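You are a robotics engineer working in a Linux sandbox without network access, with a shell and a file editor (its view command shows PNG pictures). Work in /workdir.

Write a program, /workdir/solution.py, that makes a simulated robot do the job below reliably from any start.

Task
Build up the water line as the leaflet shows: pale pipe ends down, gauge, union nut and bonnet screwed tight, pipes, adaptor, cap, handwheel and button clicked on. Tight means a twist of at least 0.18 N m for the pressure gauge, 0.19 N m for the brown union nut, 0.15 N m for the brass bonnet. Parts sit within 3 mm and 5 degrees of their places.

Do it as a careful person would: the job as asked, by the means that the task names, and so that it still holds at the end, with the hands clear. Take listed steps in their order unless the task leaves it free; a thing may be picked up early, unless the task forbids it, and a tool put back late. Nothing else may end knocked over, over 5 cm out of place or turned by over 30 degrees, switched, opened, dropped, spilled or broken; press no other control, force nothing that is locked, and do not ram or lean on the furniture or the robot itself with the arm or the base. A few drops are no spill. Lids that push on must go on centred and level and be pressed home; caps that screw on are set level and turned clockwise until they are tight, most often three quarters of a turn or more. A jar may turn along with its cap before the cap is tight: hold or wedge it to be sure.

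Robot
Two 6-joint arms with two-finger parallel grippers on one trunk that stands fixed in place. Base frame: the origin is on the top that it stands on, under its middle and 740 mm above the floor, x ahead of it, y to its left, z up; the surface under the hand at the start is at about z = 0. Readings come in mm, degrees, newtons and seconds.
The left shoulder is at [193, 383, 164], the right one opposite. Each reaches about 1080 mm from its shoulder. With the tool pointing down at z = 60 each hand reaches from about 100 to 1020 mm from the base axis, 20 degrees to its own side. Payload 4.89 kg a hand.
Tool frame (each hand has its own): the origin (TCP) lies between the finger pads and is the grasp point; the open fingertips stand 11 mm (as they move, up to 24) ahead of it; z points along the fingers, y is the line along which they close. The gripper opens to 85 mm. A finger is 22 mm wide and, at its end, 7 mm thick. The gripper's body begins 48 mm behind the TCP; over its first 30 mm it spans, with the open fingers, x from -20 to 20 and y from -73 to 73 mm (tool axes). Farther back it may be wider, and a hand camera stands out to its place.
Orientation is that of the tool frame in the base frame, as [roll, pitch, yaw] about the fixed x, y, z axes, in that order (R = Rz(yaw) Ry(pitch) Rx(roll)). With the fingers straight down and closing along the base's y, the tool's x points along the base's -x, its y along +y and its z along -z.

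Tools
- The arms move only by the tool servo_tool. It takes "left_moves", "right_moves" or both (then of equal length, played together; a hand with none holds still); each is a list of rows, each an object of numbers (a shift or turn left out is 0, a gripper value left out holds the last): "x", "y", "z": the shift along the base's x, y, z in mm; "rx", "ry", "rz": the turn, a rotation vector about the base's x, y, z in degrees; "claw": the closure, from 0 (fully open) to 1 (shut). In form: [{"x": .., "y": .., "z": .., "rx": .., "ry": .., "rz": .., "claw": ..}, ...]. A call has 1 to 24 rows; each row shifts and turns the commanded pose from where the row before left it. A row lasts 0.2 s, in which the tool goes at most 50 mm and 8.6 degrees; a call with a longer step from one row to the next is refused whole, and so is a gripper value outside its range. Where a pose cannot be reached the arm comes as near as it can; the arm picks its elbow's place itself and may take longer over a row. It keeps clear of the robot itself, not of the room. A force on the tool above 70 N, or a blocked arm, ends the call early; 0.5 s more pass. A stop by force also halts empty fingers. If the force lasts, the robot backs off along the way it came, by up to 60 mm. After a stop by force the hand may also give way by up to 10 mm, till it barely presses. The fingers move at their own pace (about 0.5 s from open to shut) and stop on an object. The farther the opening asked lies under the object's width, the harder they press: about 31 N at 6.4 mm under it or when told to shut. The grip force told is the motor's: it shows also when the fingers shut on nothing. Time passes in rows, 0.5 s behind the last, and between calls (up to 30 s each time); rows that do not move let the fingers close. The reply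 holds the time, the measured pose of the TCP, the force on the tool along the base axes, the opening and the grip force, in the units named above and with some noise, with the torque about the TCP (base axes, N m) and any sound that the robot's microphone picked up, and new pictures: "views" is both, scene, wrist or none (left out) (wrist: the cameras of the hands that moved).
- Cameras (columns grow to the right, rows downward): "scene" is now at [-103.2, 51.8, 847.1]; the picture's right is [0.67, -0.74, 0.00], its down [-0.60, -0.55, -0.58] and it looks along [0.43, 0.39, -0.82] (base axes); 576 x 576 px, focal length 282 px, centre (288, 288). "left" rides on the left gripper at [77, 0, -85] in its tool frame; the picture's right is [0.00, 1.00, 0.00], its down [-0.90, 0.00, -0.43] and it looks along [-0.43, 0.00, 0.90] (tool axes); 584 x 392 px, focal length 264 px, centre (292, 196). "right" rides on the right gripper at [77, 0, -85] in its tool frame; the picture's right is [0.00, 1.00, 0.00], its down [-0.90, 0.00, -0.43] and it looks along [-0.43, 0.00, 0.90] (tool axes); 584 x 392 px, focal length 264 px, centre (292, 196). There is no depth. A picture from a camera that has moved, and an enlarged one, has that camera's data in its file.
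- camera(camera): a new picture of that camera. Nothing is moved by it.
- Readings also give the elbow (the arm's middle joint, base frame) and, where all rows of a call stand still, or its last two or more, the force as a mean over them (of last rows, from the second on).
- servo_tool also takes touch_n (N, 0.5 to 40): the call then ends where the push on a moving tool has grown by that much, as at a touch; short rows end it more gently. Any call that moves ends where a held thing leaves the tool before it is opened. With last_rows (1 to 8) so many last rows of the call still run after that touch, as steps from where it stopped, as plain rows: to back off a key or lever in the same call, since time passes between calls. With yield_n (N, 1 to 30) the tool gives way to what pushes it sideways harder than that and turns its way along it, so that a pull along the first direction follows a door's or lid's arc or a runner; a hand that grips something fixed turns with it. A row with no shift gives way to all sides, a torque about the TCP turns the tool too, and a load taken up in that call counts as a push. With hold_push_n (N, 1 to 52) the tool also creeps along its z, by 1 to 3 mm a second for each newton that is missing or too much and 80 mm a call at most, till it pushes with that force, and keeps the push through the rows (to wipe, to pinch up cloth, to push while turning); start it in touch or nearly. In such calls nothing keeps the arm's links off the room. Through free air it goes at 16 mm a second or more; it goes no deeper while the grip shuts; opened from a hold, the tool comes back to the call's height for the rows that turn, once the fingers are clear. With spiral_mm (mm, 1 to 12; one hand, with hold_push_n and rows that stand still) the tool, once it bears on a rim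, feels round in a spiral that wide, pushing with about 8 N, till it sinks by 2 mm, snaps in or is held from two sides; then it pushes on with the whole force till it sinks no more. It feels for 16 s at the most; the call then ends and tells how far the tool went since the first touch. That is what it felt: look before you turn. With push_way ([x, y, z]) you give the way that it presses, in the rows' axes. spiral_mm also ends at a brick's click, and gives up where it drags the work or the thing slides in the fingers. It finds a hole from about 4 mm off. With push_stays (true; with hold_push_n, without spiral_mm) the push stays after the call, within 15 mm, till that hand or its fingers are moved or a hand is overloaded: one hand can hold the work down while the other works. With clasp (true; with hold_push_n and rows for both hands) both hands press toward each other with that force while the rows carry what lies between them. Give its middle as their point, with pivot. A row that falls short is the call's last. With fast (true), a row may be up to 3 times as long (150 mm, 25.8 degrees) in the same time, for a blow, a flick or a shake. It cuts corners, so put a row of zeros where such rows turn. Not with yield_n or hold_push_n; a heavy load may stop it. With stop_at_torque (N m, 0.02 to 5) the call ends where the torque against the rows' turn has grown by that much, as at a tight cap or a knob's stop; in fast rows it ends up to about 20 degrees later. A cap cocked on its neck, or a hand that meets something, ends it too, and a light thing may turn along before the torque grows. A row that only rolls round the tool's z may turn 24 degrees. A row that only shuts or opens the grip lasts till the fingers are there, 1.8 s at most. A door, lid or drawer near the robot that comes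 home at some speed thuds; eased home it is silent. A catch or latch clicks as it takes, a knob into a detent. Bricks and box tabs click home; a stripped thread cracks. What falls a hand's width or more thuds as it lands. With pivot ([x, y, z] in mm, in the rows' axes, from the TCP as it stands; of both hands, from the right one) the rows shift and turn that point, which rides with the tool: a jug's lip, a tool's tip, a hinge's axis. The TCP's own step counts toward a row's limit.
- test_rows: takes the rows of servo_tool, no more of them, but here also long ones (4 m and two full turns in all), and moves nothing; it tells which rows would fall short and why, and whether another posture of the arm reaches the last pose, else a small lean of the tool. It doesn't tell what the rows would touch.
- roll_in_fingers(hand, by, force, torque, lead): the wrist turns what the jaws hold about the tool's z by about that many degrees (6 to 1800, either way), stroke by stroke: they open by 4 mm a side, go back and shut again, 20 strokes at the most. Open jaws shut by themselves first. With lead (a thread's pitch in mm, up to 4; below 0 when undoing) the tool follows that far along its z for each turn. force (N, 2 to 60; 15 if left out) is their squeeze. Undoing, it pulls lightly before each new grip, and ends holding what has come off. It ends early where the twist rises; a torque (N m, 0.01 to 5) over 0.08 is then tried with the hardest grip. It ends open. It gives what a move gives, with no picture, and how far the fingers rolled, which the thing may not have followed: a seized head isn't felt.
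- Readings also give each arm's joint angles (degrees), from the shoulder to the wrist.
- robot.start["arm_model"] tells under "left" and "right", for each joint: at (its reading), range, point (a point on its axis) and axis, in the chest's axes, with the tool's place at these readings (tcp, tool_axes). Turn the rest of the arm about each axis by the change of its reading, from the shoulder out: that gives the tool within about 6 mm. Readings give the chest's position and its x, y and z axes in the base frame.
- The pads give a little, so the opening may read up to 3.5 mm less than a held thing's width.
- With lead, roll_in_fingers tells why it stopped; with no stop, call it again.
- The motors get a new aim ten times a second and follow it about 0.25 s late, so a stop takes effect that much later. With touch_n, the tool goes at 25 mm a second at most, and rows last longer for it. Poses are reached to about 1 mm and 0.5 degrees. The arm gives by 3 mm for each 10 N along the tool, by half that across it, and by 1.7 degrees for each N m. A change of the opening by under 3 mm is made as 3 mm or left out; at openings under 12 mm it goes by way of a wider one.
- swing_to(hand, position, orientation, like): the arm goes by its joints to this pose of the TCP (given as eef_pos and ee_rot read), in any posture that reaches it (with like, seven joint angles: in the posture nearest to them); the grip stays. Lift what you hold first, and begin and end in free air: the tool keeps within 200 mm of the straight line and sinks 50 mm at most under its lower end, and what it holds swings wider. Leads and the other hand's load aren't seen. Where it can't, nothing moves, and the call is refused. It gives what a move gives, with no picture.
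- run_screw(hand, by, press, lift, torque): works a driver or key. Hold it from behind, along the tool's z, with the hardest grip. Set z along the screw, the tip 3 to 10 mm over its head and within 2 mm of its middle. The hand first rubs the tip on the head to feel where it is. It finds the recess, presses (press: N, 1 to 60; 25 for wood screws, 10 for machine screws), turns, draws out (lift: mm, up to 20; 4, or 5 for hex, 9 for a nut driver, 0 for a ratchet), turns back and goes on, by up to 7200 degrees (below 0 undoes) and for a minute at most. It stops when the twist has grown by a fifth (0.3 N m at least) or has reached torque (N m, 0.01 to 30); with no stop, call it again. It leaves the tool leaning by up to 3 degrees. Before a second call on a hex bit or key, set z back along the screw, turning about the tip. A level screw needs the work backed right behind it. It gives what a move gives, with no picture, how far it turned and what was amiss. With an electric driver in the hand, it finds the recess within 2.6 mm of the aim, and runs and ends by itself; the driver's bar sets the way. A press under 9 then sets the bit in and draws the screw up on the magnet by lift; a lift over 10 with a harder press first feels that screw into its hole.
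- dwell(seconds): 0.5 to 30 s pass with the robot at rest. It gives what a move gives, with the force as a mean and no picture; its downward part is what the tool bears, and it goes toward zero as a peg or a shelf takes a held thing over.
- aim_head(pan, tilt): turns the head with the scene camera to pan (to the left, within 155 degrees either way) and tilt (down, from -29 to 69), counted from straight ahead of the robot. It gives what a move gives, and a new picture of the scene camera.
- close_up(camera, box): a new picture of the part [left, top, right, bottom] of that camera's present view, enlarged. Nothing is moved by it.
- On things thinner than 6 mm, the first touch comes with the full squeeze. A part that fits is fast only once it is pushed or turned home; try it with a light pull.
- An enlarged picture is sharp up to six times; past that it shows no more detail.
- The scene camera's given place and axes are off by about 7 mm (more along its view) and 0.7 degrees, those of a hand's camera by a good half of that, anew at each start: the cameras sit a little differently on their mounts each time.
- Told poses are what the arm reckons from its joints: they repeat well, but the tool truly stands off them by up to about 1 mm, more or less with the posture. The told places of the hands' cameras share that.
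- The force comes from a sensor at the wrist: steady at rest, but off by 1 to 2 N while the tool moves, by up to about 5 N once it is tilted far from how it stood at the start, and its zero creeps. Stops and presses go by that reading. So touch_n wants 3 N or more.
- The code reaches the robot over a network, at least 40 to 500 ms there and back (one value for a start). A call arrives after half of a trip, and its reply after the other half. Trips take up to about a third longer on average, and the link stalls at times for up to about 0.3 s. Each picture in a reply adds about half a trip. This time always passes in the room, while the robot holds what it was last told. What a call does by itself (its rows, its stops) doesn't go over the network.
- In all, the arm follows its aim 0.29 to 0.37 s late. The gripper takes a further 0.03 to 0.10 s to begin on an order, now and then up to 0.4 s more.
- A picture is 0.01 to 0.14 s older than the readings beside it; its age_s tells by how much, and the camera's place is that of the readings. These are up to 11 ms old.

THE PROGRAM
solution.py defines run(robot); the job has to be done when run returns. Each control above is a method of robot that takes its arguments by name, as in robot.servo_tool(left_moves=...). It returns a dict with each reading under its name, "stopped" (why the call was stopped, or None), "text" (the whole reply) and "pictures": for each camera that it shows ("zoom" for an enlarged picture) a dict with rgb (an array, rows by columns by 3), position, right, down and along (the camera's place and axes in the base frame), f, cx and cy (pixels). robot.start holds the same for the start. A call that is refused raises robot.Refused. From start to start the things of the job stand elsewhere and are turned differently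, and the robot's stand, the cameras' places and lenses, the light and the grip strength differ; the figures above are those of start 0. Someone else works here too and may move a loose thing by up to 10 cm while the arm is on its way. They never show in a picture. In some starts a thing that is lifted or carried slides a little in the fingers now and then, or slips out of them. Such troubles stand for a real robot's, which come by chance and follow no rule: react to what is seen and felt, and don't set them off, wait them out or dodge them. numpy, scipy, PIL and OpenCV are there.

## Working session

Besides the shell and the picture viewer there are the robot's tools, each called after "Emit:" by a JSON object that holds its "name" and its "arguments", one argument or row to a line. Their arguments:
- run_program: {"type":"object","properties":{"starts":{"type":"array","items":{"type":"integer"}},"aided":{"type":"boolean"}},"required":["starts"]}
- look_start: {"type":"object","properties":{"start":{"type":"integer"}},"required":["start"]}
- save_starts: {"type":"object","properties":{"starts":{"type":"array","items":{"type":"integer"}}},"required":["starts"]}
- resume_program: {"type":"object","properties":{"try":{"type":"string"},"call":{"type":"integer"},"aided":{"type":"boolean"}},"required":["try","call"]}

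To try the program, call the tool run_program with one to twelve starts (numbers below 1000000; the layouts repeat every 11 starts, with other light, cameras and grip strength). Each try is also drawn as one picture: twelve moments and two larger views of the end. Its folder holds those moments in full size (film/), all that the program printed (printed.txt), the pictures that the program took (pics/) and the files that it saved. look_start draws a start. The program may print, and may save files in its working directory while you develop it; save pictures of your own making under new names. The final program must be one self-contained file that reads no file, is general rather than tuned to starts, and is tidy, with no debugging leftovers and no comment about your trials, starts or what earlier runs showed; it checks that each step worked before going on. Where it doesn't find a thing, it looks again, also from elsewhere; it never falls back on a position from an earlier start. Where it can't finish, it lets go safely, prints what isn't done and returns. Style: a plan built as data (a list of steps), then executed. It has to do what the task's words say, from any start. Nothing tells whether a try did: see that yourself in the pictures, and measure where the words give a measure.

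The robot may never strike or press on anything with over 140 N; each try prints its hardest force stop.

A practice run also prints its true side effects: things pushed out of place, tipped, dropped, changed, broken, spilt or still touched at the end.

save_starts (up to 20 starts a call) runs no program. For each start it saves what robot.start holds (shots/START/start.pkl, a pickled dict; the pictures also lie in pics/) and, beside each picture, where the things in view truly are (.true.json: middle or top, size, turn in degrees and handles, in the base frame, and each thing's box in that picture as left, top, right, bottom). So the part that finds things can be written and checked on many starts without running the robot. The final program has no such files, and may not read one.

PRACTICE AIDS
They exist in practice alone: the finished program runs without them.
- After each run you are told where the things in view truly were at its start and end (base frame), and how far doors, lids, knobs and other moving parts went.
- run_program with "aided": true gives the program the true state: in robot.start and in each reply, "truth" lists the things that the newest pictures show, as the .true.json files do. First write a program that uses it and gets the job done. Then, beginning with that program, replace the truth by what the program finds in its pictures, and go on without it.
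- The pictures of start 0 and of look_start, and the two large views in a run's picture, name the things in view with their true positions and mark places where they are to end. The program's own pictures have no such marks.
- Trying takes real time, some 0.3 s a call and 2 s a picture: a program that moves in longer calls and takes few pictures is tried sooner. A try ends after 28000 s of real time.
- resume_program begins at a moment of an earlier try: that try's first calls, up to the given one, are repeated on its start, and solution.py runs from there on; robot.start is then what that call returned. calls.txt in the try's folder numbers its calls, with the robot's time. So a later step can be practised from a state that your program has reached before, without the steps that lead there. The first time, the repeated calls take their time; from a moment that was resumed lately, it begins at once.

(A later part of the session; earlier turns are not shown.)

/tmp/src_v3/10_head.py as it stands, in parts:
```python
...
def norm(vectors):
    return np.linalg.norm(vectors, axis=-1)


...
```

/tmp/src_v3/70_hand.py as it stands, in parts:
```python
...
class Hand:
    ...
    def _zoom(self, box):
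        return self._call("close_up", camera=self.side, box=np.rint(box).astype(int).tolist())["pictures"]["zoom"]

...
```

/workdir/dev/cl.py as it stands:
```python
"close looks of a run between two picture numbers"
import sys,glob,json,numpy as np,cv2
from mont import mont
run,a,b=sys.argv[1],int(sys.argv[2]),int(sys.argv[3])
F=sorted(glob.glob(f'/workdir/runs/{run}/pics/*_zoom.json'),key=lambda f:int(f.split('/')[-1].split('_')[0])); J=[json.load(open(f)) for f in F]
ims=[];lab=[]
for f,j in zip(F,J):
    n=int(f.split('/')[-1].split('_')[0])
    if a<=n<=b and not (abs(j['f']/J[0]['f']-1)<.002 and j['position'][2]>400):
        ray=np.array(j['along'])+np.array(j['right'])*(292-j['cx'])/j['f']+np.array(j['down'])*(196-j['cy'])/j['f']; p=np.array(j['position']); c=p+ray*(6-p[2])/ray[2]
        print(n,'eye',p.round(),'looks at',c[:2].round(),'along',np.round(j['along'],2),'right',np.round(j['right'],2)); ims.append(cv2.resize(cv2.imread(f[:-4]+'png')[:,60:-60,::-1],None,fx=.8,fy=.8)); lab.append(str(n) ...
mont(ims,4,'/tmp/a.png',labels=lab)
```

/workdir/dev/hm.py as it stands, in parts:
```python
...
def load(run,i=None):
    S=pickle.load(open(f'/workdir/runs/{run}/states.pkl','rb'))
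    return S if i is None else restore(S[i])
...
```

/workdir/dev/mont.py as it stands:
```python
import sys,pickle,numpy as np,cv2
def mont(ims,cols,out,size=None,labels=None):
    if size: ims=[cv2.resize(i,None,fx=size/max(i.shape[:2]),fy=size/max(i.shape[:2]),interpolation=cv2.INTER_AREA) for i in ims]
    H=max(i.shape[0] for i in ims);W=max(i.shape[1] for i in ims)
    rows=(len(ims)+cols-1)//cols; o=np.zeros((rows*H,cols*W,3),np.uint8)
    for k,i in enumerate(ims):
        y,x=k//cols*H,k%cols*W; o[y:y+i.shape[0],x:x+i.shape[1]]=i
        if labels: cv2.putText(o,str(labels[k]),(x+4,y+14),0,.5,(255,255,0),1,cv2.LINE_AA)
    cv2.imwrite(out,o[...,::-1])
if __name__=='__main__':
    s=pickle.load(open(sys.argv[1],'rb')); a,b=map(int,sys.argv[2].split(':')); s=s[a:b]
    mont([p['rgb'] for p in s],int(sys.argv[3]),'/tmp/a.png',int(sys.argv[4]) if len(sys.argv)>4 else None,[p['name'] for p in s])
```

```bash
cd /workdir; cat src/30_data.py src/90_plan.py
```

```text
# ---------------------------------------------------------------- the kit

@dataclass(frozen=True, eq=False)
class Part:
    name: str
    shape: Shape
    bands: tuple          # where fingers may hold it: (lowest height, highest height, width); the first is for fitting
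    tips: float           # the fingertips' height on the part when it is held from above for fitting
    squeeze: float = 85   # how far under its width the jaws are told to shut
    soft: bool = False    # whether the grip squashes it

    @cached_property
    def skin(self):
        return self.shape.skin(1.4)


def pipe(name, length, tips):
    outline = Shape((11, 0, "pale"), (12.5, 0.5, "pale"), (12.5, 20, "brown"), (12.5, length - 0.2, "brown"),
                    (11, length, "brown"))
    return Part(name, outline, ((2, length - 1, 25),), tips)


LONG_PIPE = pipe("long brown pipe", 85, tips=62)
SHORT_PIPE = pipe("short brown pipe", 52, tips=30)
ADAPTOR = Part("blue adaptor", Shape(
    (12.8, 0, "blue"), (17, 0, "blue"), (16.9, 30, "blue"), (10.2, 30, "brass"), (10, 42.6, "brass"),
    (6, 42.6, "brass"), (6, 18, "blue"), (12.8, 18, "blue"), rough=[2]), ((0, 30, 34),), tips=10)
STRAINER = Part("orange strainer washer", Shape(
    (0, 0, "steel"), (5, 0, "steel"), (5.3, 12.3, "orange"), (9.3, 12.3, "orange"), (9.4, 16, "orange"),
    (3.9, 16, "orange"), (3.9, 12, "black"), (0, 12, "black")), ((12, 16, 18.5), (0, 12, 10.3)), tips=10, squeeze=3)
GAUGE = Part("pressure gauge", Shape(
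    (10, 0, "brass"), (15.4, 0, "brass"), (15.4, 17, "brass"), (6.7, 17, "brass"), (6.7, 24, "black"),
    (24, 24, "black"), (26, 26, "black"), (26.3, 41, "steel"), (26.5, 46, "steel"), (24.5, 46.4, "white"),
    (0, 46.4, "white"), (0, 14, "brass"), (10, 14, "brass"), rough=[0, 1, 2, 3, 4, 12]), ((26, 46, 52.5),), tips=27)
GASKET = Part("black union gasket", Shape(
    (9, 0, "black"), (12, 0, "black"), (12, 7.2, "black"), (18, 7.2, "black"), (18, 11.2, "black"),
    (8.9, 11, "black")), ((7, 11, 36), (0, 7, 24)), tips=5, squeeze=12, soft=True)
TAIL = Part("brown union tail", Shape(
    (6, 0, "brown"), (8.2, 0, "brown"), (8.5, 5.5, "brown"), (18.5, 5.5, "brown"), (18.5, 9.8, "brown"),
    (16, 10.1, "brown"), (16, 35, "brown"), (12.75, 35, "brown"), (12.75, 17, "brown"), (6, 17, "brown")),
    ((11, 35, 31.5), (5, 10, 37)), tips=16)
NUT = Part("brown union nut", Shape(
    (20.7, 0, "brown"), (26.5, 0, "brown"), (26.6, 20.8, "brown"), (25, 23, "brown"), (16.6, 23, "brown"),
    (16.7, 18.7, "brown"), (20.7, 18.7, "brown"), rough=[1, 2]), ((0, 21, 53),), tips=5)
CAP = Part("white test cap", Shape(
    (12.8, 0, "white"), (16.3, 0, "white"), (16.3, 20.5, "white"), (14.1, 24.2, "white"), (0, 24.2, "white"),
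    (0, 19.5, "white"), (12.8, 19.5, "white")), ((0, 22, 32.5),), tips=7)
JUMPER = Part("brass jumper", Shape(
    (0, 0, "red"), (8.6, 0, "red"), (8.7, 3, "brass"), (9, 4.8, "brass"), (3, 5.2, "brass"), (3, 28.8, "brass"),
    (0, 29, "brass")), ((6, 29, 6), (0, 5, 18)), tips=20)
BONNET = Part("brass bonnet", Shape(
    (4.2, 0, "brass"), (9.7, 0, "brass"), (10, 8, "brass"), (14.1, 8, "brass"), (14.1, 22, "brass"),
    (4.2, 22, "brass"), (4.3, 56.5, "brass"), (0, 56.5, "brass"), (0, 20, "brass"), (4.2, 20, "brass"),
    rough=[3, 4]), ((8, 22, 31), (24, 57, 9)), tips=11)
DOME = Part("chrome cover dome", Shape(
    (24, 0, "steel"), (26.1, 0, "steel"), (25.3, 10, "steel"), (24, 18, "steel"), (17, 22.4, "steel"),
    (5.1, 23, "steel"), (5.1, 20, "steel"), (17, 19.5, "steel"), (22, 17, "steel")), ((0, 11, 52),), tips=2.5)
HANDWHEEL = Part("red handwheel", Shape(
    (4.7, 0, "red"), (9.8, 0, "red"), (9.8, 10.3, "red"), (23.6, 10, "red"), (23.5, 20, "red"), (22, 22.2, "red"),
    (5.4, 21.6, "red"), (5.4, 16, "red"), (0, 16, "red"), (0, 13, "red"), (4.7, 13, "red"), rough=[3, 4]),
    ((10, 21, 46),), tips=7)
BUTTON = Part("blue index button", Shape(
    (0, 0, "blue"), (4.7, 0, "blue"), (4.7, 4.7, "blue"), (8.4, 4.7, "blue"), (8.5, 11.8, "blue"), (7, 13.4, "blue"),
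    (0, 13.4, "blue")), ((5, 12, 17),), tips=6)

PARTS = (LONG_PIPE, SHORT_PIPE, ADAPTOR, STRAINER, GAUGE, GASKET, TAIL, NUT, CAP, JUMPER, BONNET, DOME,
         HANDWHEEL, BUTTON)


@dataclass(frozen=True, eq=False)
class Port:
    """An upright opening of the manifold, whose origin is on the bench under its middle and whose y runs along it."""
    offset: float
    outer: float
    inner: float
    finished: float       # how tall it is with all its parts on

    RIM = 70.2
    middle, reach = np.array([0, 0, RIM]), 20

    @property
    def frame(self):
        return pose((0, self.offset, 0))

    @cached_property
    def shape(self):
        return Shape((self.inner, 0, "brown"), (self.outer, 0, "brown"), (self.outer, self.RIM, "brown"),
                     (self.inner, self.RIM, "brown"))

    def edges(self, eye):
        points, directions = self.shape.edges(eye)
        rim = points[:, 2] == self.RIM
        return points[rim], directions[rim]


VALVE, UNION, TEE = PORTS = Port(-95, 14.6, 10.65, 136), Port(0, 19.1, 12.25, 145), Port(95, 16.3, 12.8, 200)


class Rims:
    """The rims of all three ports, as one model."""
    middle, reach = Port.middle, 115

    @staticmethod
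    def edges(eye):
        rims = [placed(port.frame, port.edges(eye - port.frame[:3, 3])) for port in PORTS]
        return [np.concatenate(series) for series in zip(*rims)]


BOARD = (40, 140, 20)      # half width, half length and height of the manifold's board
RUN = (17, 136, 56)        # the same of the pipe run on it
EASEL_SLOPE = 1.4          # of the stands on which the leaflets lean back


# ---------------------------------------------------------------- the plan

@dataclass(frozen=True)
class Step:
    part: Part
    joint: str            # "place", "click" or "screw"
    port: Port
    guides: tuple         # what it is lined up with, as it comes down
    meets: float          # the part's height over the bench where its joint begins to resist
    seat: float           # and where it is home
    lead: float = 0       # of a thread
    twist: float = 0      # that counts as tight, in N m
    steadied: Part = None


PLAN = [
    Step(JUMPER, "place", VALVE, (VALVE,), meets=54.0, seat=54.0),
    Step(GASKET, "place", UNION, (UNION,), meets=66.0, seat=63.3),
    Step(LONG_PIPE, "click", TEE, (TEE,), meets=53.5, seat=52.3),
    Step(BONNET, "screw", VALVE, (JUMPER, VALVE), meets=66.3, seat=61.3, lead=1.8, twist=0.15),
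    Step(TAIL, "place", UNION, (GASKET,), meets=72.0, seat=69.2),
    Step(ADAPTOR, "click", TEE, (LONG_PIPE,), meets=132.0, seat=119.0),
    Step(DOME, "place", VALVE, (BONNET,), meets=64.0, seat=64.0),
    Step(NUT, "screw", UNION, (TAIL,), meets=67.9, seat=60.5, lead=2.5, twist=0.19),
    Step(STRAINER, "place", TEE, (ADAPTOR,), meets=152.0, seat=150.0),
    Step(GAUGE, "screw", TEE, (STRAINER,), meets=159.2, seat=153.2, lead=2.1, twist=0.18, steadied=ADAPTOR),
    Step(HANDWHEEL, "click", VALVE, (BONNET,), meets=106.0, seat=104.2),
    Step(SHORT_PIPE, "click", UNION, (TAIL,), meets=87.5, seat=86.2),
    Step(BUTTON, "click", VALVE, (HANDWHEEL,), meets=123.0, seat=122.0),
    Step(CAP, "click", UNION, (SHORT_PIPE,), meets=121.5, seat=120.2),
]


def run(robot):
    scout = Scout(robot)
    fitter = Fitter(scout)
    try:
        again(3, lambda _: scout.begin())
        fitter.make_room(PLAN)
        for step in PLAN:
            fitter.persist(step, fitter.fit)
    except SETBACKS as trouble:
        print(f"Stopped: {trouble}.")
    finally:
        fitter.withdraw(PLAN)
    left = [step.part.name for step in PLAN if step.part not in scout.bench.fitted]
    print(f"Not done: {', '.join(left)}." if left else "The water line is built.")
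```

```bash
cd /workdir/dev; cat > ends.py <<'E'
"for each run: the looks at the seated pipes, the gauge, and the last look"
import sys,glob,json,numpy as np,cv2
from mont import mont
U={1017:(340,425),1018:(340,325),1019:(340,425),1020:(340,-275),1021:(340,425),1022:(290,-325),1023:(290,375),1024:(340,-275),1025:(340,325),1026:(340,425),1027:(340,425),1028:(340,425)}
ims=[];lab=[]
for s in map(int,sys.argv[1:]):
    run=glob.glob(f'/workdir/runs/*_start{s}')[-1]
    F=sorted(glob.glob(f'{run}/pics/*_zoom.json'),key=lambda f:int(f.split('/')[-1].split('_')[0])); J=[json.load(open(f)) for f in F]
    x,y=U[s]
    def miss(j,t):
        ray=np.array(j['along'])+np.array(j['right'])*(292-j['cx'])/j['f']+np.array(j['down'])*(196-j['cy'])/j['f']; ray/=np.linalg.norm(ray)
        d=np.array(t)-j['position']; return np.linalg.norm(d-ray*(d@ray))+100*(np.linalg.norm(d)>280)
    for name,t in (('long',(x,y+95,95)),('short',(x,y,112)),('gauge',(x,y+95,176)),('wheel',(x,y-95,115)),('last',None)):
        k=len(F)-1 if t is None else [i for i,j in enumerate(J) if miss(j,t)<4][-1]
        ims.append(cv2.resize(cv2.imread(F[k][:-4]+'png')[:,96:-96,::-1],None,fx=.6,fy=.6)); lab.append(f'{s} {name}')
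mont(ims,5,'/tmp/a.png',labels=lab)
E
python ends.py 1017 1018 1019 1020 1021 1022 && cp /tmp/a.png /tmp/b.png && python ends.py 1023 1024 1025 1026 1027 1028
```

```text
Traceback (most recent call last):
  File "/workdir/dev/ends.py", line 14, in <module>
    k=len(F)-1 if t is None else [i for i,j in enumerate(J) if miss(j,t)<4][-1]
                                 ~~~~~~~~~~~~~~~~~~~~~~~~~~~~~~~~~~~~~~~~~~^^^^
IndexError: list index out of range
```

```bash
cd /workdir/dev; sed -i 's/\[i for i,j in enumerate(J) if miss(j,t)<4\]\[-1\]/[i for i,j in enumerate(J) if miss(j,t)<max(6,min(miss(q,t) for q in J)+1)][-1]/' ends.py; python ends.py 1017 1018 1019 1020 1021 1022 && cp /tmp/a.png /tmp/b.png && python ends.py 1023 1024 1025 1026 1027 1028
```

```text
(no output)
```

View /tmp/b.png

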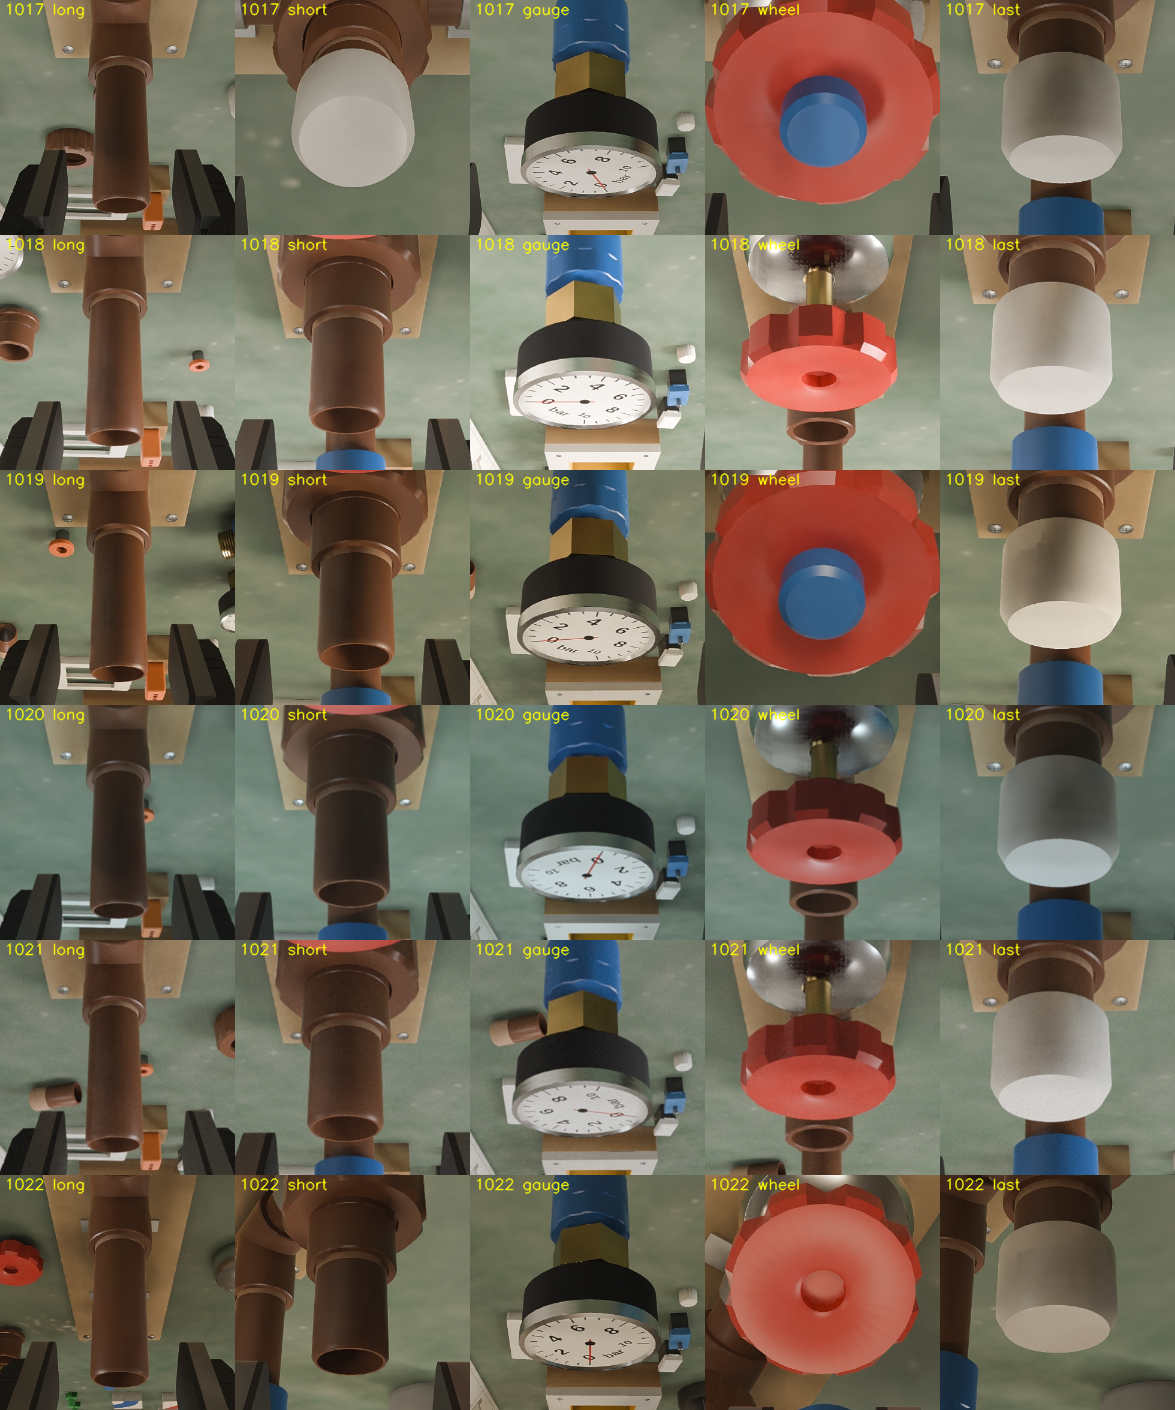

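View /tmp/a.png

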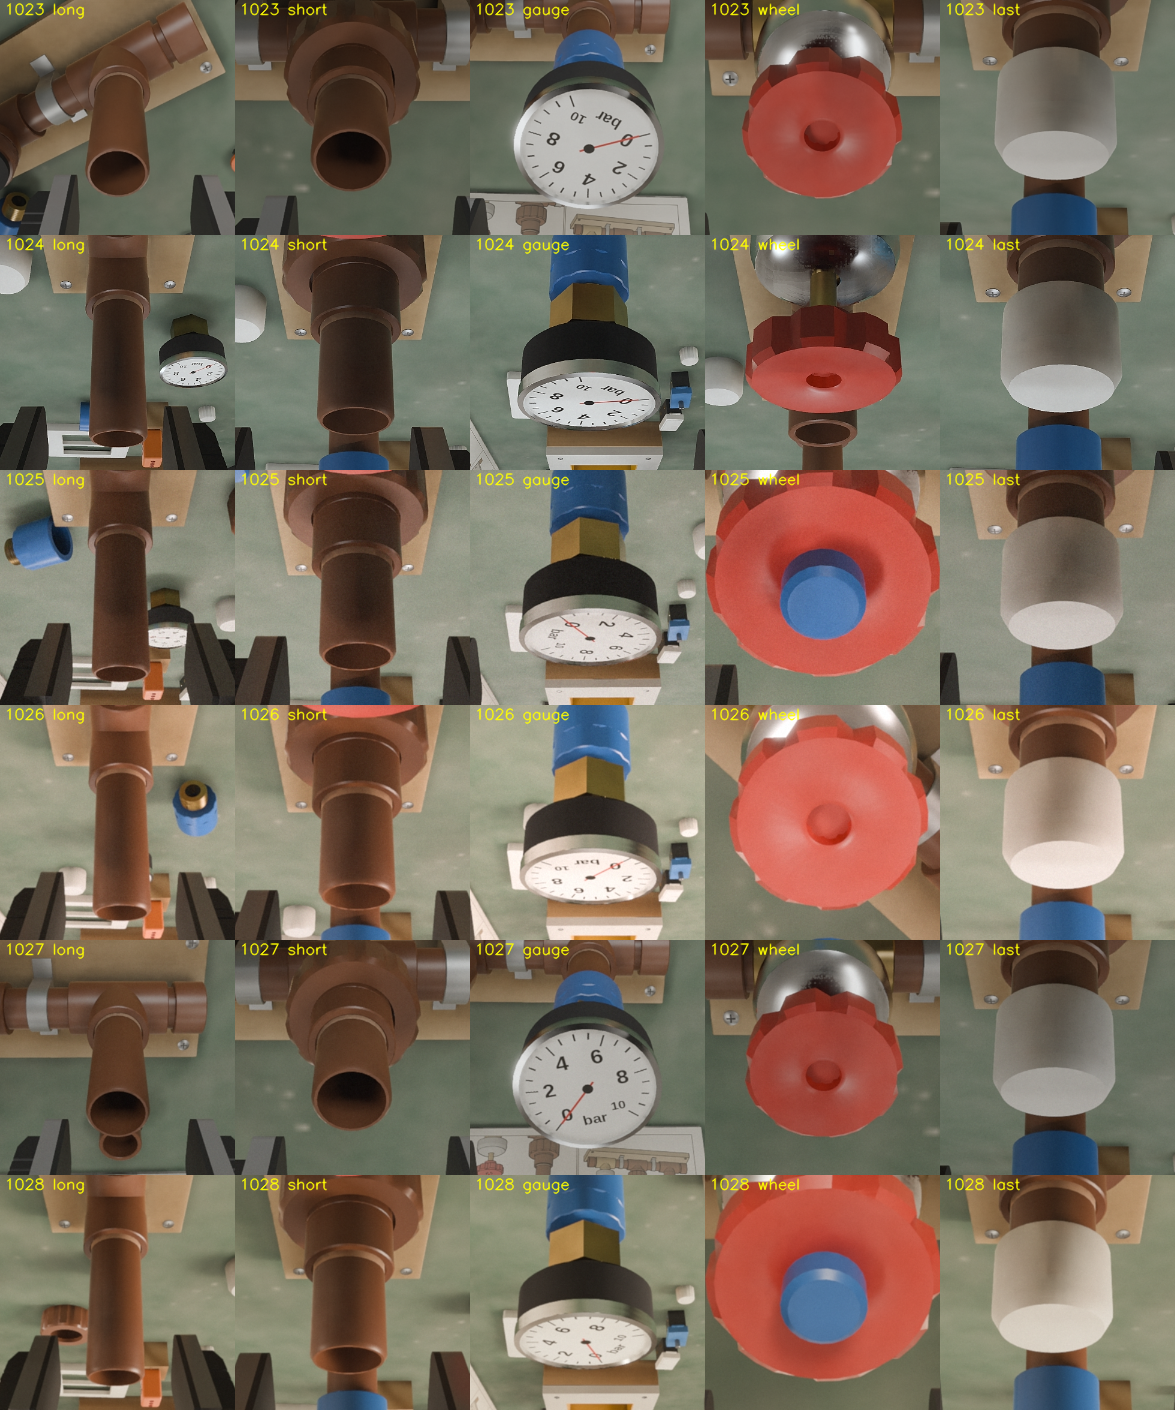

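```bash
cd /workdir/dev; cat miss.py; python miss.py 047_start1020 049_start1026 2>&1 | tail -20
```

```text
"the last close look before each mid-run survey and the first one after it"
import sys,glob,json,numpy as np,cv2
from mont import mont
ims=[];lab=[]
for run in sys.argv[1:]:
    F=sorted(glob.glob(f'/workdir/runs/{run}/pics/*_zoom.json'),key=lambda f:int(f.split('/')[-1].split('_')[0])); J=[json.load(open(f)) for f in F]
    high=[abs(j['f']/J[0]['f']-1)<.002 and j['position'][2]>400 for j in J]
    for i in range(1,len(F)):
        if high[i] and not high[i-1]:
            k=next((k for k in range(i,len(F)) if not high[k]),None)
            if k is None or k-i<36: continue
            for m in (i-1,k):
                j=J[m]; ray=np.array(j['along'])+np.array(j['right'])*(292-j['cx'])/j['f']+np.array(j['down'])*(196-j['cy'])/j['f']; p=np.array(j['position']); c=p+ray*(13-p[2])/ray[2]
                print(run,F[m].split('/')[-1],'looks at',c[:2].round()); ims.append(cv2.resize(cv2.imread(F[m][:-4]+'png')[:,60:-60,::-1],None,fx=.6,fy=.6)); lab.append(run[-4:]+(' before' if m<i else ' after'))
mont(ims,4,'/tmp/a.png',labels=lab)
047_start1020 184_zoom.json looks at [ 184. -311.]
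047_start1020 261_zoom.json looks at [ 219. -254.]
049_start1026 777_zoom.json looks at [399. 796.]
049_start1026 850_zoom.json looks at [340. 753.]
```

```bash
cd /workdir; cat src/80_carry.py
```

```text
# ---------------------------------------------------------------- taking and carrying

class Porter:
    """Takes parts off the bench, carries them and stands them up."""

    CRAMPED = 50      # the cost of a take that leaves hardly any room
    DRAG = 26         # how far a part is drawn at a time

    def __init__(self, scout):
        self.scout, self.bench = scout, scout.bench
        self.part = self.grip = self.held = None      # what is in the fingers, and its pose in the tool frame

    @property
    def hand(self):
        return self.scout.hand

    @property
    def frame(self):
        """The pose of the held part."""
        return self.hand.pose @ self.held

    def takes(self, part, grips, turns=None):
        """The clear ways to take a part where it rests, cheapest first: (cost, grip, turn about the part's axis)."""
        frame, planner = self.bench.places[part], self.scout.planner([part])
        turns = np.arange(0, 360, 15 if abs(frame[2, 2]) > 0.9 else 180) if turns is None else turns
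        turned = frame @ np.array([spin(turn) for turn in turns])
        backs = np.array([along(-back) for back in (0, 15, 40, STANDOFF - 10, STANDOFF)])
        found = []
        for width in {grip.width for grip in grips}:
            options = [(grip, turn, tool) for grip in grips if grip.width == width
                       for turn, tool in zip(turns, turned @ grip.frame) if slant(tool) < STEEPEST]
            if options:
                tools = np.array([tool for _, _, tool in options])[:, None]
                stops = np.concatenate([along(12) @ tools, tools @ backs], 1)
                costs = planner.rate(stops, width + PLAY, self.hand.joints)
                found += [(cost + grip.cost, grip, turn) for cost, (grip, turn, _) in zip(costs, options)]
        return sorted((take for take in found if np.isfinite(take[0])), key=lambda take: take[0])

    def any_takes(self, part):
        """The same for grips at any slant; where room is scarce, finer turns and the part's ends are tried too."""
        takes = self.takes(part, slanted_grips(part))
        if takes and takes[0][0] < self.CRAMPED:
            return takes
        return self.takes(part, slanted_grips(part) + end_grips(part), np.arange(0, 360, 5))

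    def effort(self, part):
        """The cost of the easiest way to take a part."""
        takes = self.takes(part, [fitting_grip(part)]) if lean(self.bench.places[part]) < 20 else []
        takes = takes or self.any_takes(part)
        return takes[0][0] if takes else np.inf

    def take(self, part, grip, turn):
        """Looks at the part from close by and grips it; doesn't if that look shows that the grip won't do."""
        hand, scout, places = self.hand, self.scout, self.bench.places
        planned = places[part] @ spin(turn) @ grip.frame
        scout.go(planned @ along(-STANDOFF), opening=grip.width + PLAY)
        scout.measure(part)
        tool = places[part] @ spin(turn) @ grip.frame
        if norm(difference(planned, tool)[3:]) > 15 or not self.takes(part, [grip], [turn]):
            return False
        scout.go(tool @ along(10 - STANDOFF), opening=grip.width + PLAY)
        if hand.follow([tool], 5, rest=1, touch_n=7):
            raise Trouble(f"the fingers met something at the {part.name}")
        misses = doubted(part, places[part], scout.doubts)
        if misses:      # the fingers may have slid off it, so they go a little deeper
            hand.follow([tool @ along(min(1.5 * misses, 3))], 0.5, rest=1, touch_n=3)
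        hand.grip(grip.width - part.squeeze)
        if not hand.holds(grip.width):
            scout.doubts.append((part, places[part]))
            raise Trouble(f"the fingers missed the {part.name}")
        self.part, self.grip, self.held = part, grip, invert(hand.pose) @ places.pop(part) @ spin(turn)
        return True

    def lift(self):
        """Lifts what is held straight up, as far as is clear."""
        hand, rises = self.hand, np.arange(10, 61, 10)
        tools = np.array([along(rise) @ hand.aim for rise in rises])
        clear = self.scout.planner().clear(hand.arm.joints(tools), hand.opening, 2)
        with suppress(Shortfall):
            if hand.follow([tools[0]], 4, touch_n=8):
                self.let_go()
                raise Trouble("what was gripped is fast")
            hand.settle(tools[max(0, np.cumprod(clear).sum() - 1)], 12)

    def carry(self, targets, rises):
        """Brings the part over the best of these poses of it; the hand must be clear at each rise over that pose."""
        def best():
            stops = np.array([along(rise) for rise in rises]) @ (targets @ invert(self.held))[:, None]
            costs = self.scout.planner().rate(stops, self.grip.width + PLAY, self.hand.joints)
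            if not np.isfinite(costs).any():
                raise Trouble(f"there is no room for the hand with the {self.part.name}")
            return targets[costs.argmin()]

        self.lift()
        for _ in range(3):
            target, expected = best(), self.held
            self.scout.go(along(rises[-1]) @ target @ invert(self.held), apply(self.held, self.part.shape.skin(6)))
            self.held = self.scout.in_hand(self.part, self.held, self.grip.width)
            change = difference(expected, self.held)
            if norm(change[:3]) < 4 and norm(change[3:]) < 3:
                return target
        raise Trouble(f"the {self.part.name} doesn't stay put in the fingers")

    def let_go(self):
        """Opens the fingers and draws them back."""
        self.bench.places[self.part] = self.frame
        self.hand.grip(self.grip.width + PLAY)
        self.part = None
        with suppress(Shortfall):
            self.hand.follow([self.hand.aim @ along(-50)], 12, rest=1)

    def set_down(self, target, righting):
        """Lowers the held part to a pose on the bench, till it touches, or to one just over it, and lets go."""
        hand, part = self.hand, self.part
        tool = target @ invert(self.held)
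        hand.settle(along(25) @ tool, 15)
        if not hand.follow([along(0 if righting.drop else 4) @ tool], 4, rest=1, touch_n=4) and not righting.drop:
            hand.press(10, 3)
        if self.frame[2, 3] > target[2, 3] + 5:
            raise Trouble(f"the {part.name} met something over its spot")
        self.let_go()
        self.bench.places[part] = target @ invert(righting.release) @ part.shape.resting(righting.rest)

    def put_away(self):
        """Lays what is held on a free spot, however it sits in the fingers."""
        hand, part = self.hand, self.part
        self.lift()
        load, start = apply(self.held, part.shape.skin(6)), hand.pose
        lowest = min(lowest_of_hand(start, self.grip.width + PLAY), apply(start, load)[:, 2].min())
        spots = self.free_spots(part, start[:2, 3])
        shifts = [[*spot, -lowest, heading] for spot in spots for heading in range(0, 360, 30)]
        tools = sites(np.reshape(shifts, (-1, 4))) @ pose(-start[:3, 3] * [1, 1, 0]) @ start
        stops = np.stack([along(4) @ tools, tools @ along(-50), along(50) @ tools], 1)
        costs = self.scout.planner().rate(stops, self.grip.width + PLAY, hand.joints)
        if np.isfinite(costs).any():
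            self.scout.go(stops[costs.argmin(), -1], load)
            start = stops[costs.argmin(), -1]
            lowest = 50
        with suppress(Shortfall):
            hand.follow([along(-lowest - 10) @ start], 3, touch_n=3)
        self.let_go()

    def free_spots(self, part, near):
        """Some places for a part near another, with room to take it from above even when the line is finished."""
        planner, grip = Planner(self.hand.arm, self.bench, [part], finished=True), fitting_grip(part)
        spots = self.bench.cells[::5, ::5].reshape(-1, 2)
        offset = spots - self.hand.arm.shoulder[:2]
        spots = spots[(norm(offset) > 260) & (norm(offset) < 600) & (offset[:, 0] > 60)]
        room = sum(planner.top(spots, radius) < 3 for radius in (40, 50, 60, 72))
        cost = np.where(room > 0, norm(spots - near) - 50 * room, np.inf)
        chosen = []
        while len(chosen) < 12 and np.isfinite(cost.min()):
            spot = spots[cost.argmin()]
            tools = sites([[*spot, 0, heading] for heading in range(0, 360, 30)]) @ grip.frame
            easy = np.sum(planner.rate(tools[:, None], grip.width + PLAY) < 15) > 2
            chosen += [spot] * int(easy)
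            cost[norm(spots - spot) < (50 + 10 * len(chosen) if easy else 25)] = np.inf
        return chosen

    def plan_standing(self, part, takes):
        """A righting, a take for it, and poses on free spots to which it brings the part; or else a plain move."""
        shape, now = part.shape, part.shape.settles[round(lean(self.bench.places[part]))]
        spots = self.free_spots(part, self.bench.places[part][:2, 3])
        rows = [[*spot, 0, heading] for spot in spots for heading in range(0, 360, 30)]
        stands, planner = sites(np.reshape(rows, (-1, 4))), self.scout.planner([part])

        def rate(frame, grip):
            tools = stands @ frame @ grip.frame
            stops = np.stack([tools, tools @ along(-35), tools @ along(-STANDOFF), along(30) @ tools], 1)
            return planner.rate(stops, grip.width + PLAY) + np.arange(len(stands)) / 6

        for righting in rightings(part, now)[:10] + [Righting(0, shape.resting(now), 0, now)]:
            onward = rate(shape.resting(righting.rest), rightings(part, righting.rest)[0].grip) if righting.rest else 0
            worst = righting.grip.cost + 40 if righting.grip else np.inf
            sound = ((cost, grip, turn, side) for cost, grip, turn in takes if grip.cost < worst for side in (0, 180)
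                     if above_bench(righting.release @ spin(side) @ grip.frame, grip, 0, righting.drop))
            plans = []
            for cost, grip, turn, side in islice(sound, 40):
                costs = rate(righting.release @ spin(side), grip) + onward
                if np.isfinite(costs).any():
                    turned = Grip(spin(side) @ grip.frame, grip.width, grip.cost)
                    plans.append((cost + costs.min(), turned, turn - side, stands[costs < costs.min() + 12]))
            if plans:
                return righting, *min(plans, key=lambda plan: plan[0])[1:]
        raise Trouble(f"the {part.name} can't be gripped where it lies")

    def stand(self, part):
        """Stands a part up on a free spot, or brings it a step nearer to that."""
        takes = self.any_takes(part)
        if not takes:
            return self.drag(part)
        righting, grip, turn, stands = self.plan_standing(part, takes)
        if self.take(part, grip, turn):
            self.set_down(self.carry(stands @ righting.release, (1, 40)), righting)

    def plan_dragging(self, part):
        """Where the shut fingertips can press on a part's top, and a free shift from there toward open room."""
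        planner, skin = self.scout.planner([part]), apply(self.bench.places[part], part.skin)
        shifts = self.DRAG * sites(lattice([0], [0], [0], np.arange(0, 360, 15)))[:, :3, 0]
        path = skin[::5] + np.linspace(0.2, 1, 5)[:, None, None, None] * shifts[:, None]
        blocked = np.mean(planner.top(path, 0) > np.maximum(path[..., 2] + 2, planner.top(skin[::5], 0)), (0, 2))
        crowding = np.mean([planner.top(skin.mean(0) + shifts, part.shape.radius + gap) for gap in range(4, 60, 8)], 0)
        top = skin[skin[:, 2] > skin[:, 2].max() - 1]
        tools = np.array([spin(heading) @ FINGERS_DOWN @ pose(turn=turn)
                          for heading in range(0, 360, 15) for turn in steps([40, 40, 0], 20)])
        tips = apply_all(tools, pad_points(0))
        tools[:, :3, 3] = -np.mean(tips, 1, where=tips[..., 2:] < tips[..., 2:].min(1, keepdims=True) + 1)
        for shift in shifts[np.argsort(crowding + 5000 * blocked)][:8]:
            for lead in (0, 1):
                pressing = pose(top[norm(top - skin.mean(0) - lead * shift).argmin()]) @ tools
                stops = np.array([pose(shift), np.eye(4), pose(shift + 25 * UP), along(25)]) @ pressing[:, None]
                costs = planner.rate(stops, 0, self.hand.joints) + np.array([slant(tool) for tool in tools])
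                if np.isfinite(costs.min()):
                    return pressing[costs.argmin()], shift
        raise Trouble(f"the {part.name} can't be reached where it lies")

    def drag(self, part):
        """Draws a part out of a place where it can't be gripped."""
        hand, scout, places = self.hand, self.scout, self.bench.places
        hand.grip(scout.NARROW)
        if not scout.visit(apply(places[part], part.shape.middle), 15, 210, range(0, 360, 30)):
            scout.doubts.append((part, places[part]))
            raise Trouble(f"the {part.name} can't be looked at")
        scout.measure(part)
        tool, shift = self.plan_dragging(part)
        scout.go(along(25) @ tool, opening=0)
        hand.press(32, 3)
        hand.servo([np.r_[shift / 8, 0, 0, 0]] * 8, hold_push_n=3, push_way=[0, 0, -1])
        hand.settle(along(25) @ hand.pose, 8)
        places[part] = pose(0.8 * shift) @ places[part]

    def fetch(self, part):
        """Takes a part in its fitting grip; where it can't be, it is first stood up on a free spot."""
        for _ in range(8):
            takes = self.takes(part, [fitting_grip(part)]) if lean(self.bench.places[part]) < 20 else []
            if takes and self.take(part, *takes[0][1:]):
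                return
            if not takes:
                self.stand(part)
        raise Trouble(f"the {part.name} can't be stood up")
```

View /tmp/a.png

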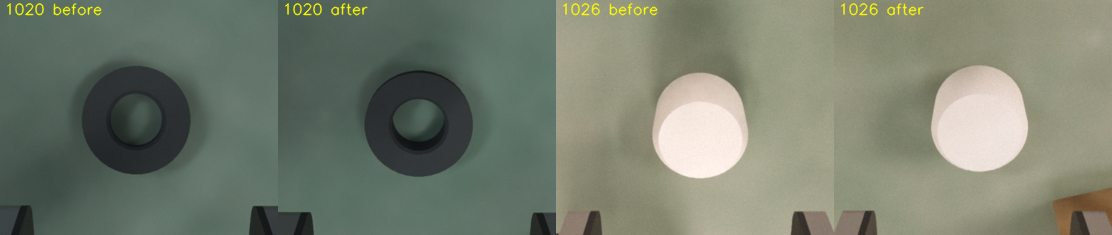

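```bash
cd /workdir/dev; python cl.py 049_start1028 940 1030 | tail -24; cp /tmp/a.png /tmp/b.png; python cl.py 048_start1021 230 460 | tail -30
```

```text
940 eye [415. 425. 315.] looks at [193. 427.] along [-0.43 -0.   -0.9 ] right [-0. -1.  0.]
1008 eye [249. 294. 192.] looks at [209. 226.] along [-0.21 -0.37 -0.9 ] right [ 0.87 -0.5  -0.  ]
1016 eye [340. 501. 314.] looks at [333. 282.] along [-0.01 -0.43 -0.9 ] right [ 1.   -0.   -0.01]
1017 eye [340. 501. 314.] looks at [334. 368.] along [-0.01 -0.43 -0.9 ] right [ 1.   -0.   -0.01]
1025 eye [243. 424. 292.] looks at [412. 425.] along [ 0.51  0.   -0.86] right [-0.01  1.   -0.  ]
1027 eye [338. 263. 225.] looks at [338. 647.] along [-0.    0.87 -0.5 ] right [-1.   -0.01 -0.  ]
260 eye [196. 602. 194.] looks at [150. 563.] along [-0.24 -0.23 -0.94] right [-0.67  0.75 -0.01]
267 eye [269. 704.  89.] looks at [1030.  288.] along [ 0.82 -0.47 -0.33] right [0.5  0.87 0.  ]
269 eye [270. 705.  82.] looks at [859. 379.] along [ 0.82 -0.47 -0.33] right [ 0.5   0.87 -0.01]
346 eye [543. 610. 130.] looks at [407. 636.] along [-0.81  0.16 -0.57] right [-0.21 -0.98  0.01]
355 eye [141. 852. 176.] looks at [137. 761.] along [ 0.   -0.56 -0.83] right [-1.  0. -0.]
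364 eye [140. 724. 247.] looks at [138. 815.] along [ 0.    0.42 -0.91] right [-1.  0. -0.]
366 eye [ 60. 803. 220.] looks at [159. 802.] along [ 0.42 -0.   -0.91] right [ 0.  1. -0.]
375 eye [285. 463. 301.] looks at [407. 595.] along [ 0.31  0.3  -0.9 ] right [-0.71  0.7  -0.01]
376 eye [285. 463. 301.] looks at [353. 535.] along [ 0.31  0.3  -0.9 ] right [-0.71  0.7  -0.01]
384 eye [244. 520. 263.] looks at [391. 520.] along [ 0.5  -0.   -0.87] right [-0.  1. -0.]
386 eye [336. 351. 193.] looks at [337. 676.] along [-0.    0.86 -0.5 ] right [-1.   -0.    0.01]
391 eye [279. 457. 166.] looks at [277. 299.] along [-0.03 -0.66 -0.75] right [ 0.97  0.15 -0.17]
394 eye [211. 293. 200.] looks at [281. 311.] along [ 0.32  0.13 -0.94] right [0.92 0.17 0.34]
402 eye [385. 216. 186.] looks at [367. 175.] along [ 0.04  0.06 -1.  ] right [ 0.86 -0.51  0.  ]
411 eye [443. 316. 127.] looks at [366. 178.] along [-0.42 -0.72 -0.56] right [ 0.87 -0.5  -0.  ]
413 eye [290. 193. 190.] looks at [376. 192.] along [ 0.42 -0.   -0.91] right [-0.  1. -0.]
423 eye [253. 124. 177.] looks at [186.  92.] along [-0.49 -0.28 -0.83] right [-0.5   0.86  0.  ]
431 eye [137. 121. 195.] looks at [223.  99.] along [ 0.42 -0.11 -0.9 ] right [ 0.26  0.97 -0.  ]
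439 eye [272. 289. 262.] looks at [464. 406.] along [ 0.37  0.21 -0.9 ] right [-0.5   0.87 -0.  ]
440 eye [272. 289. 262.] looks at [367. 348.] along [ 0.37  0.21 -0.9 ] right [-0.5   0.87 -0.  ]
441 eye [272. 289. 262.] looks at [361. 344.] along [ 0.37  0.21 -0.9 ] right [-0.5   0.87 -0.  ]
```

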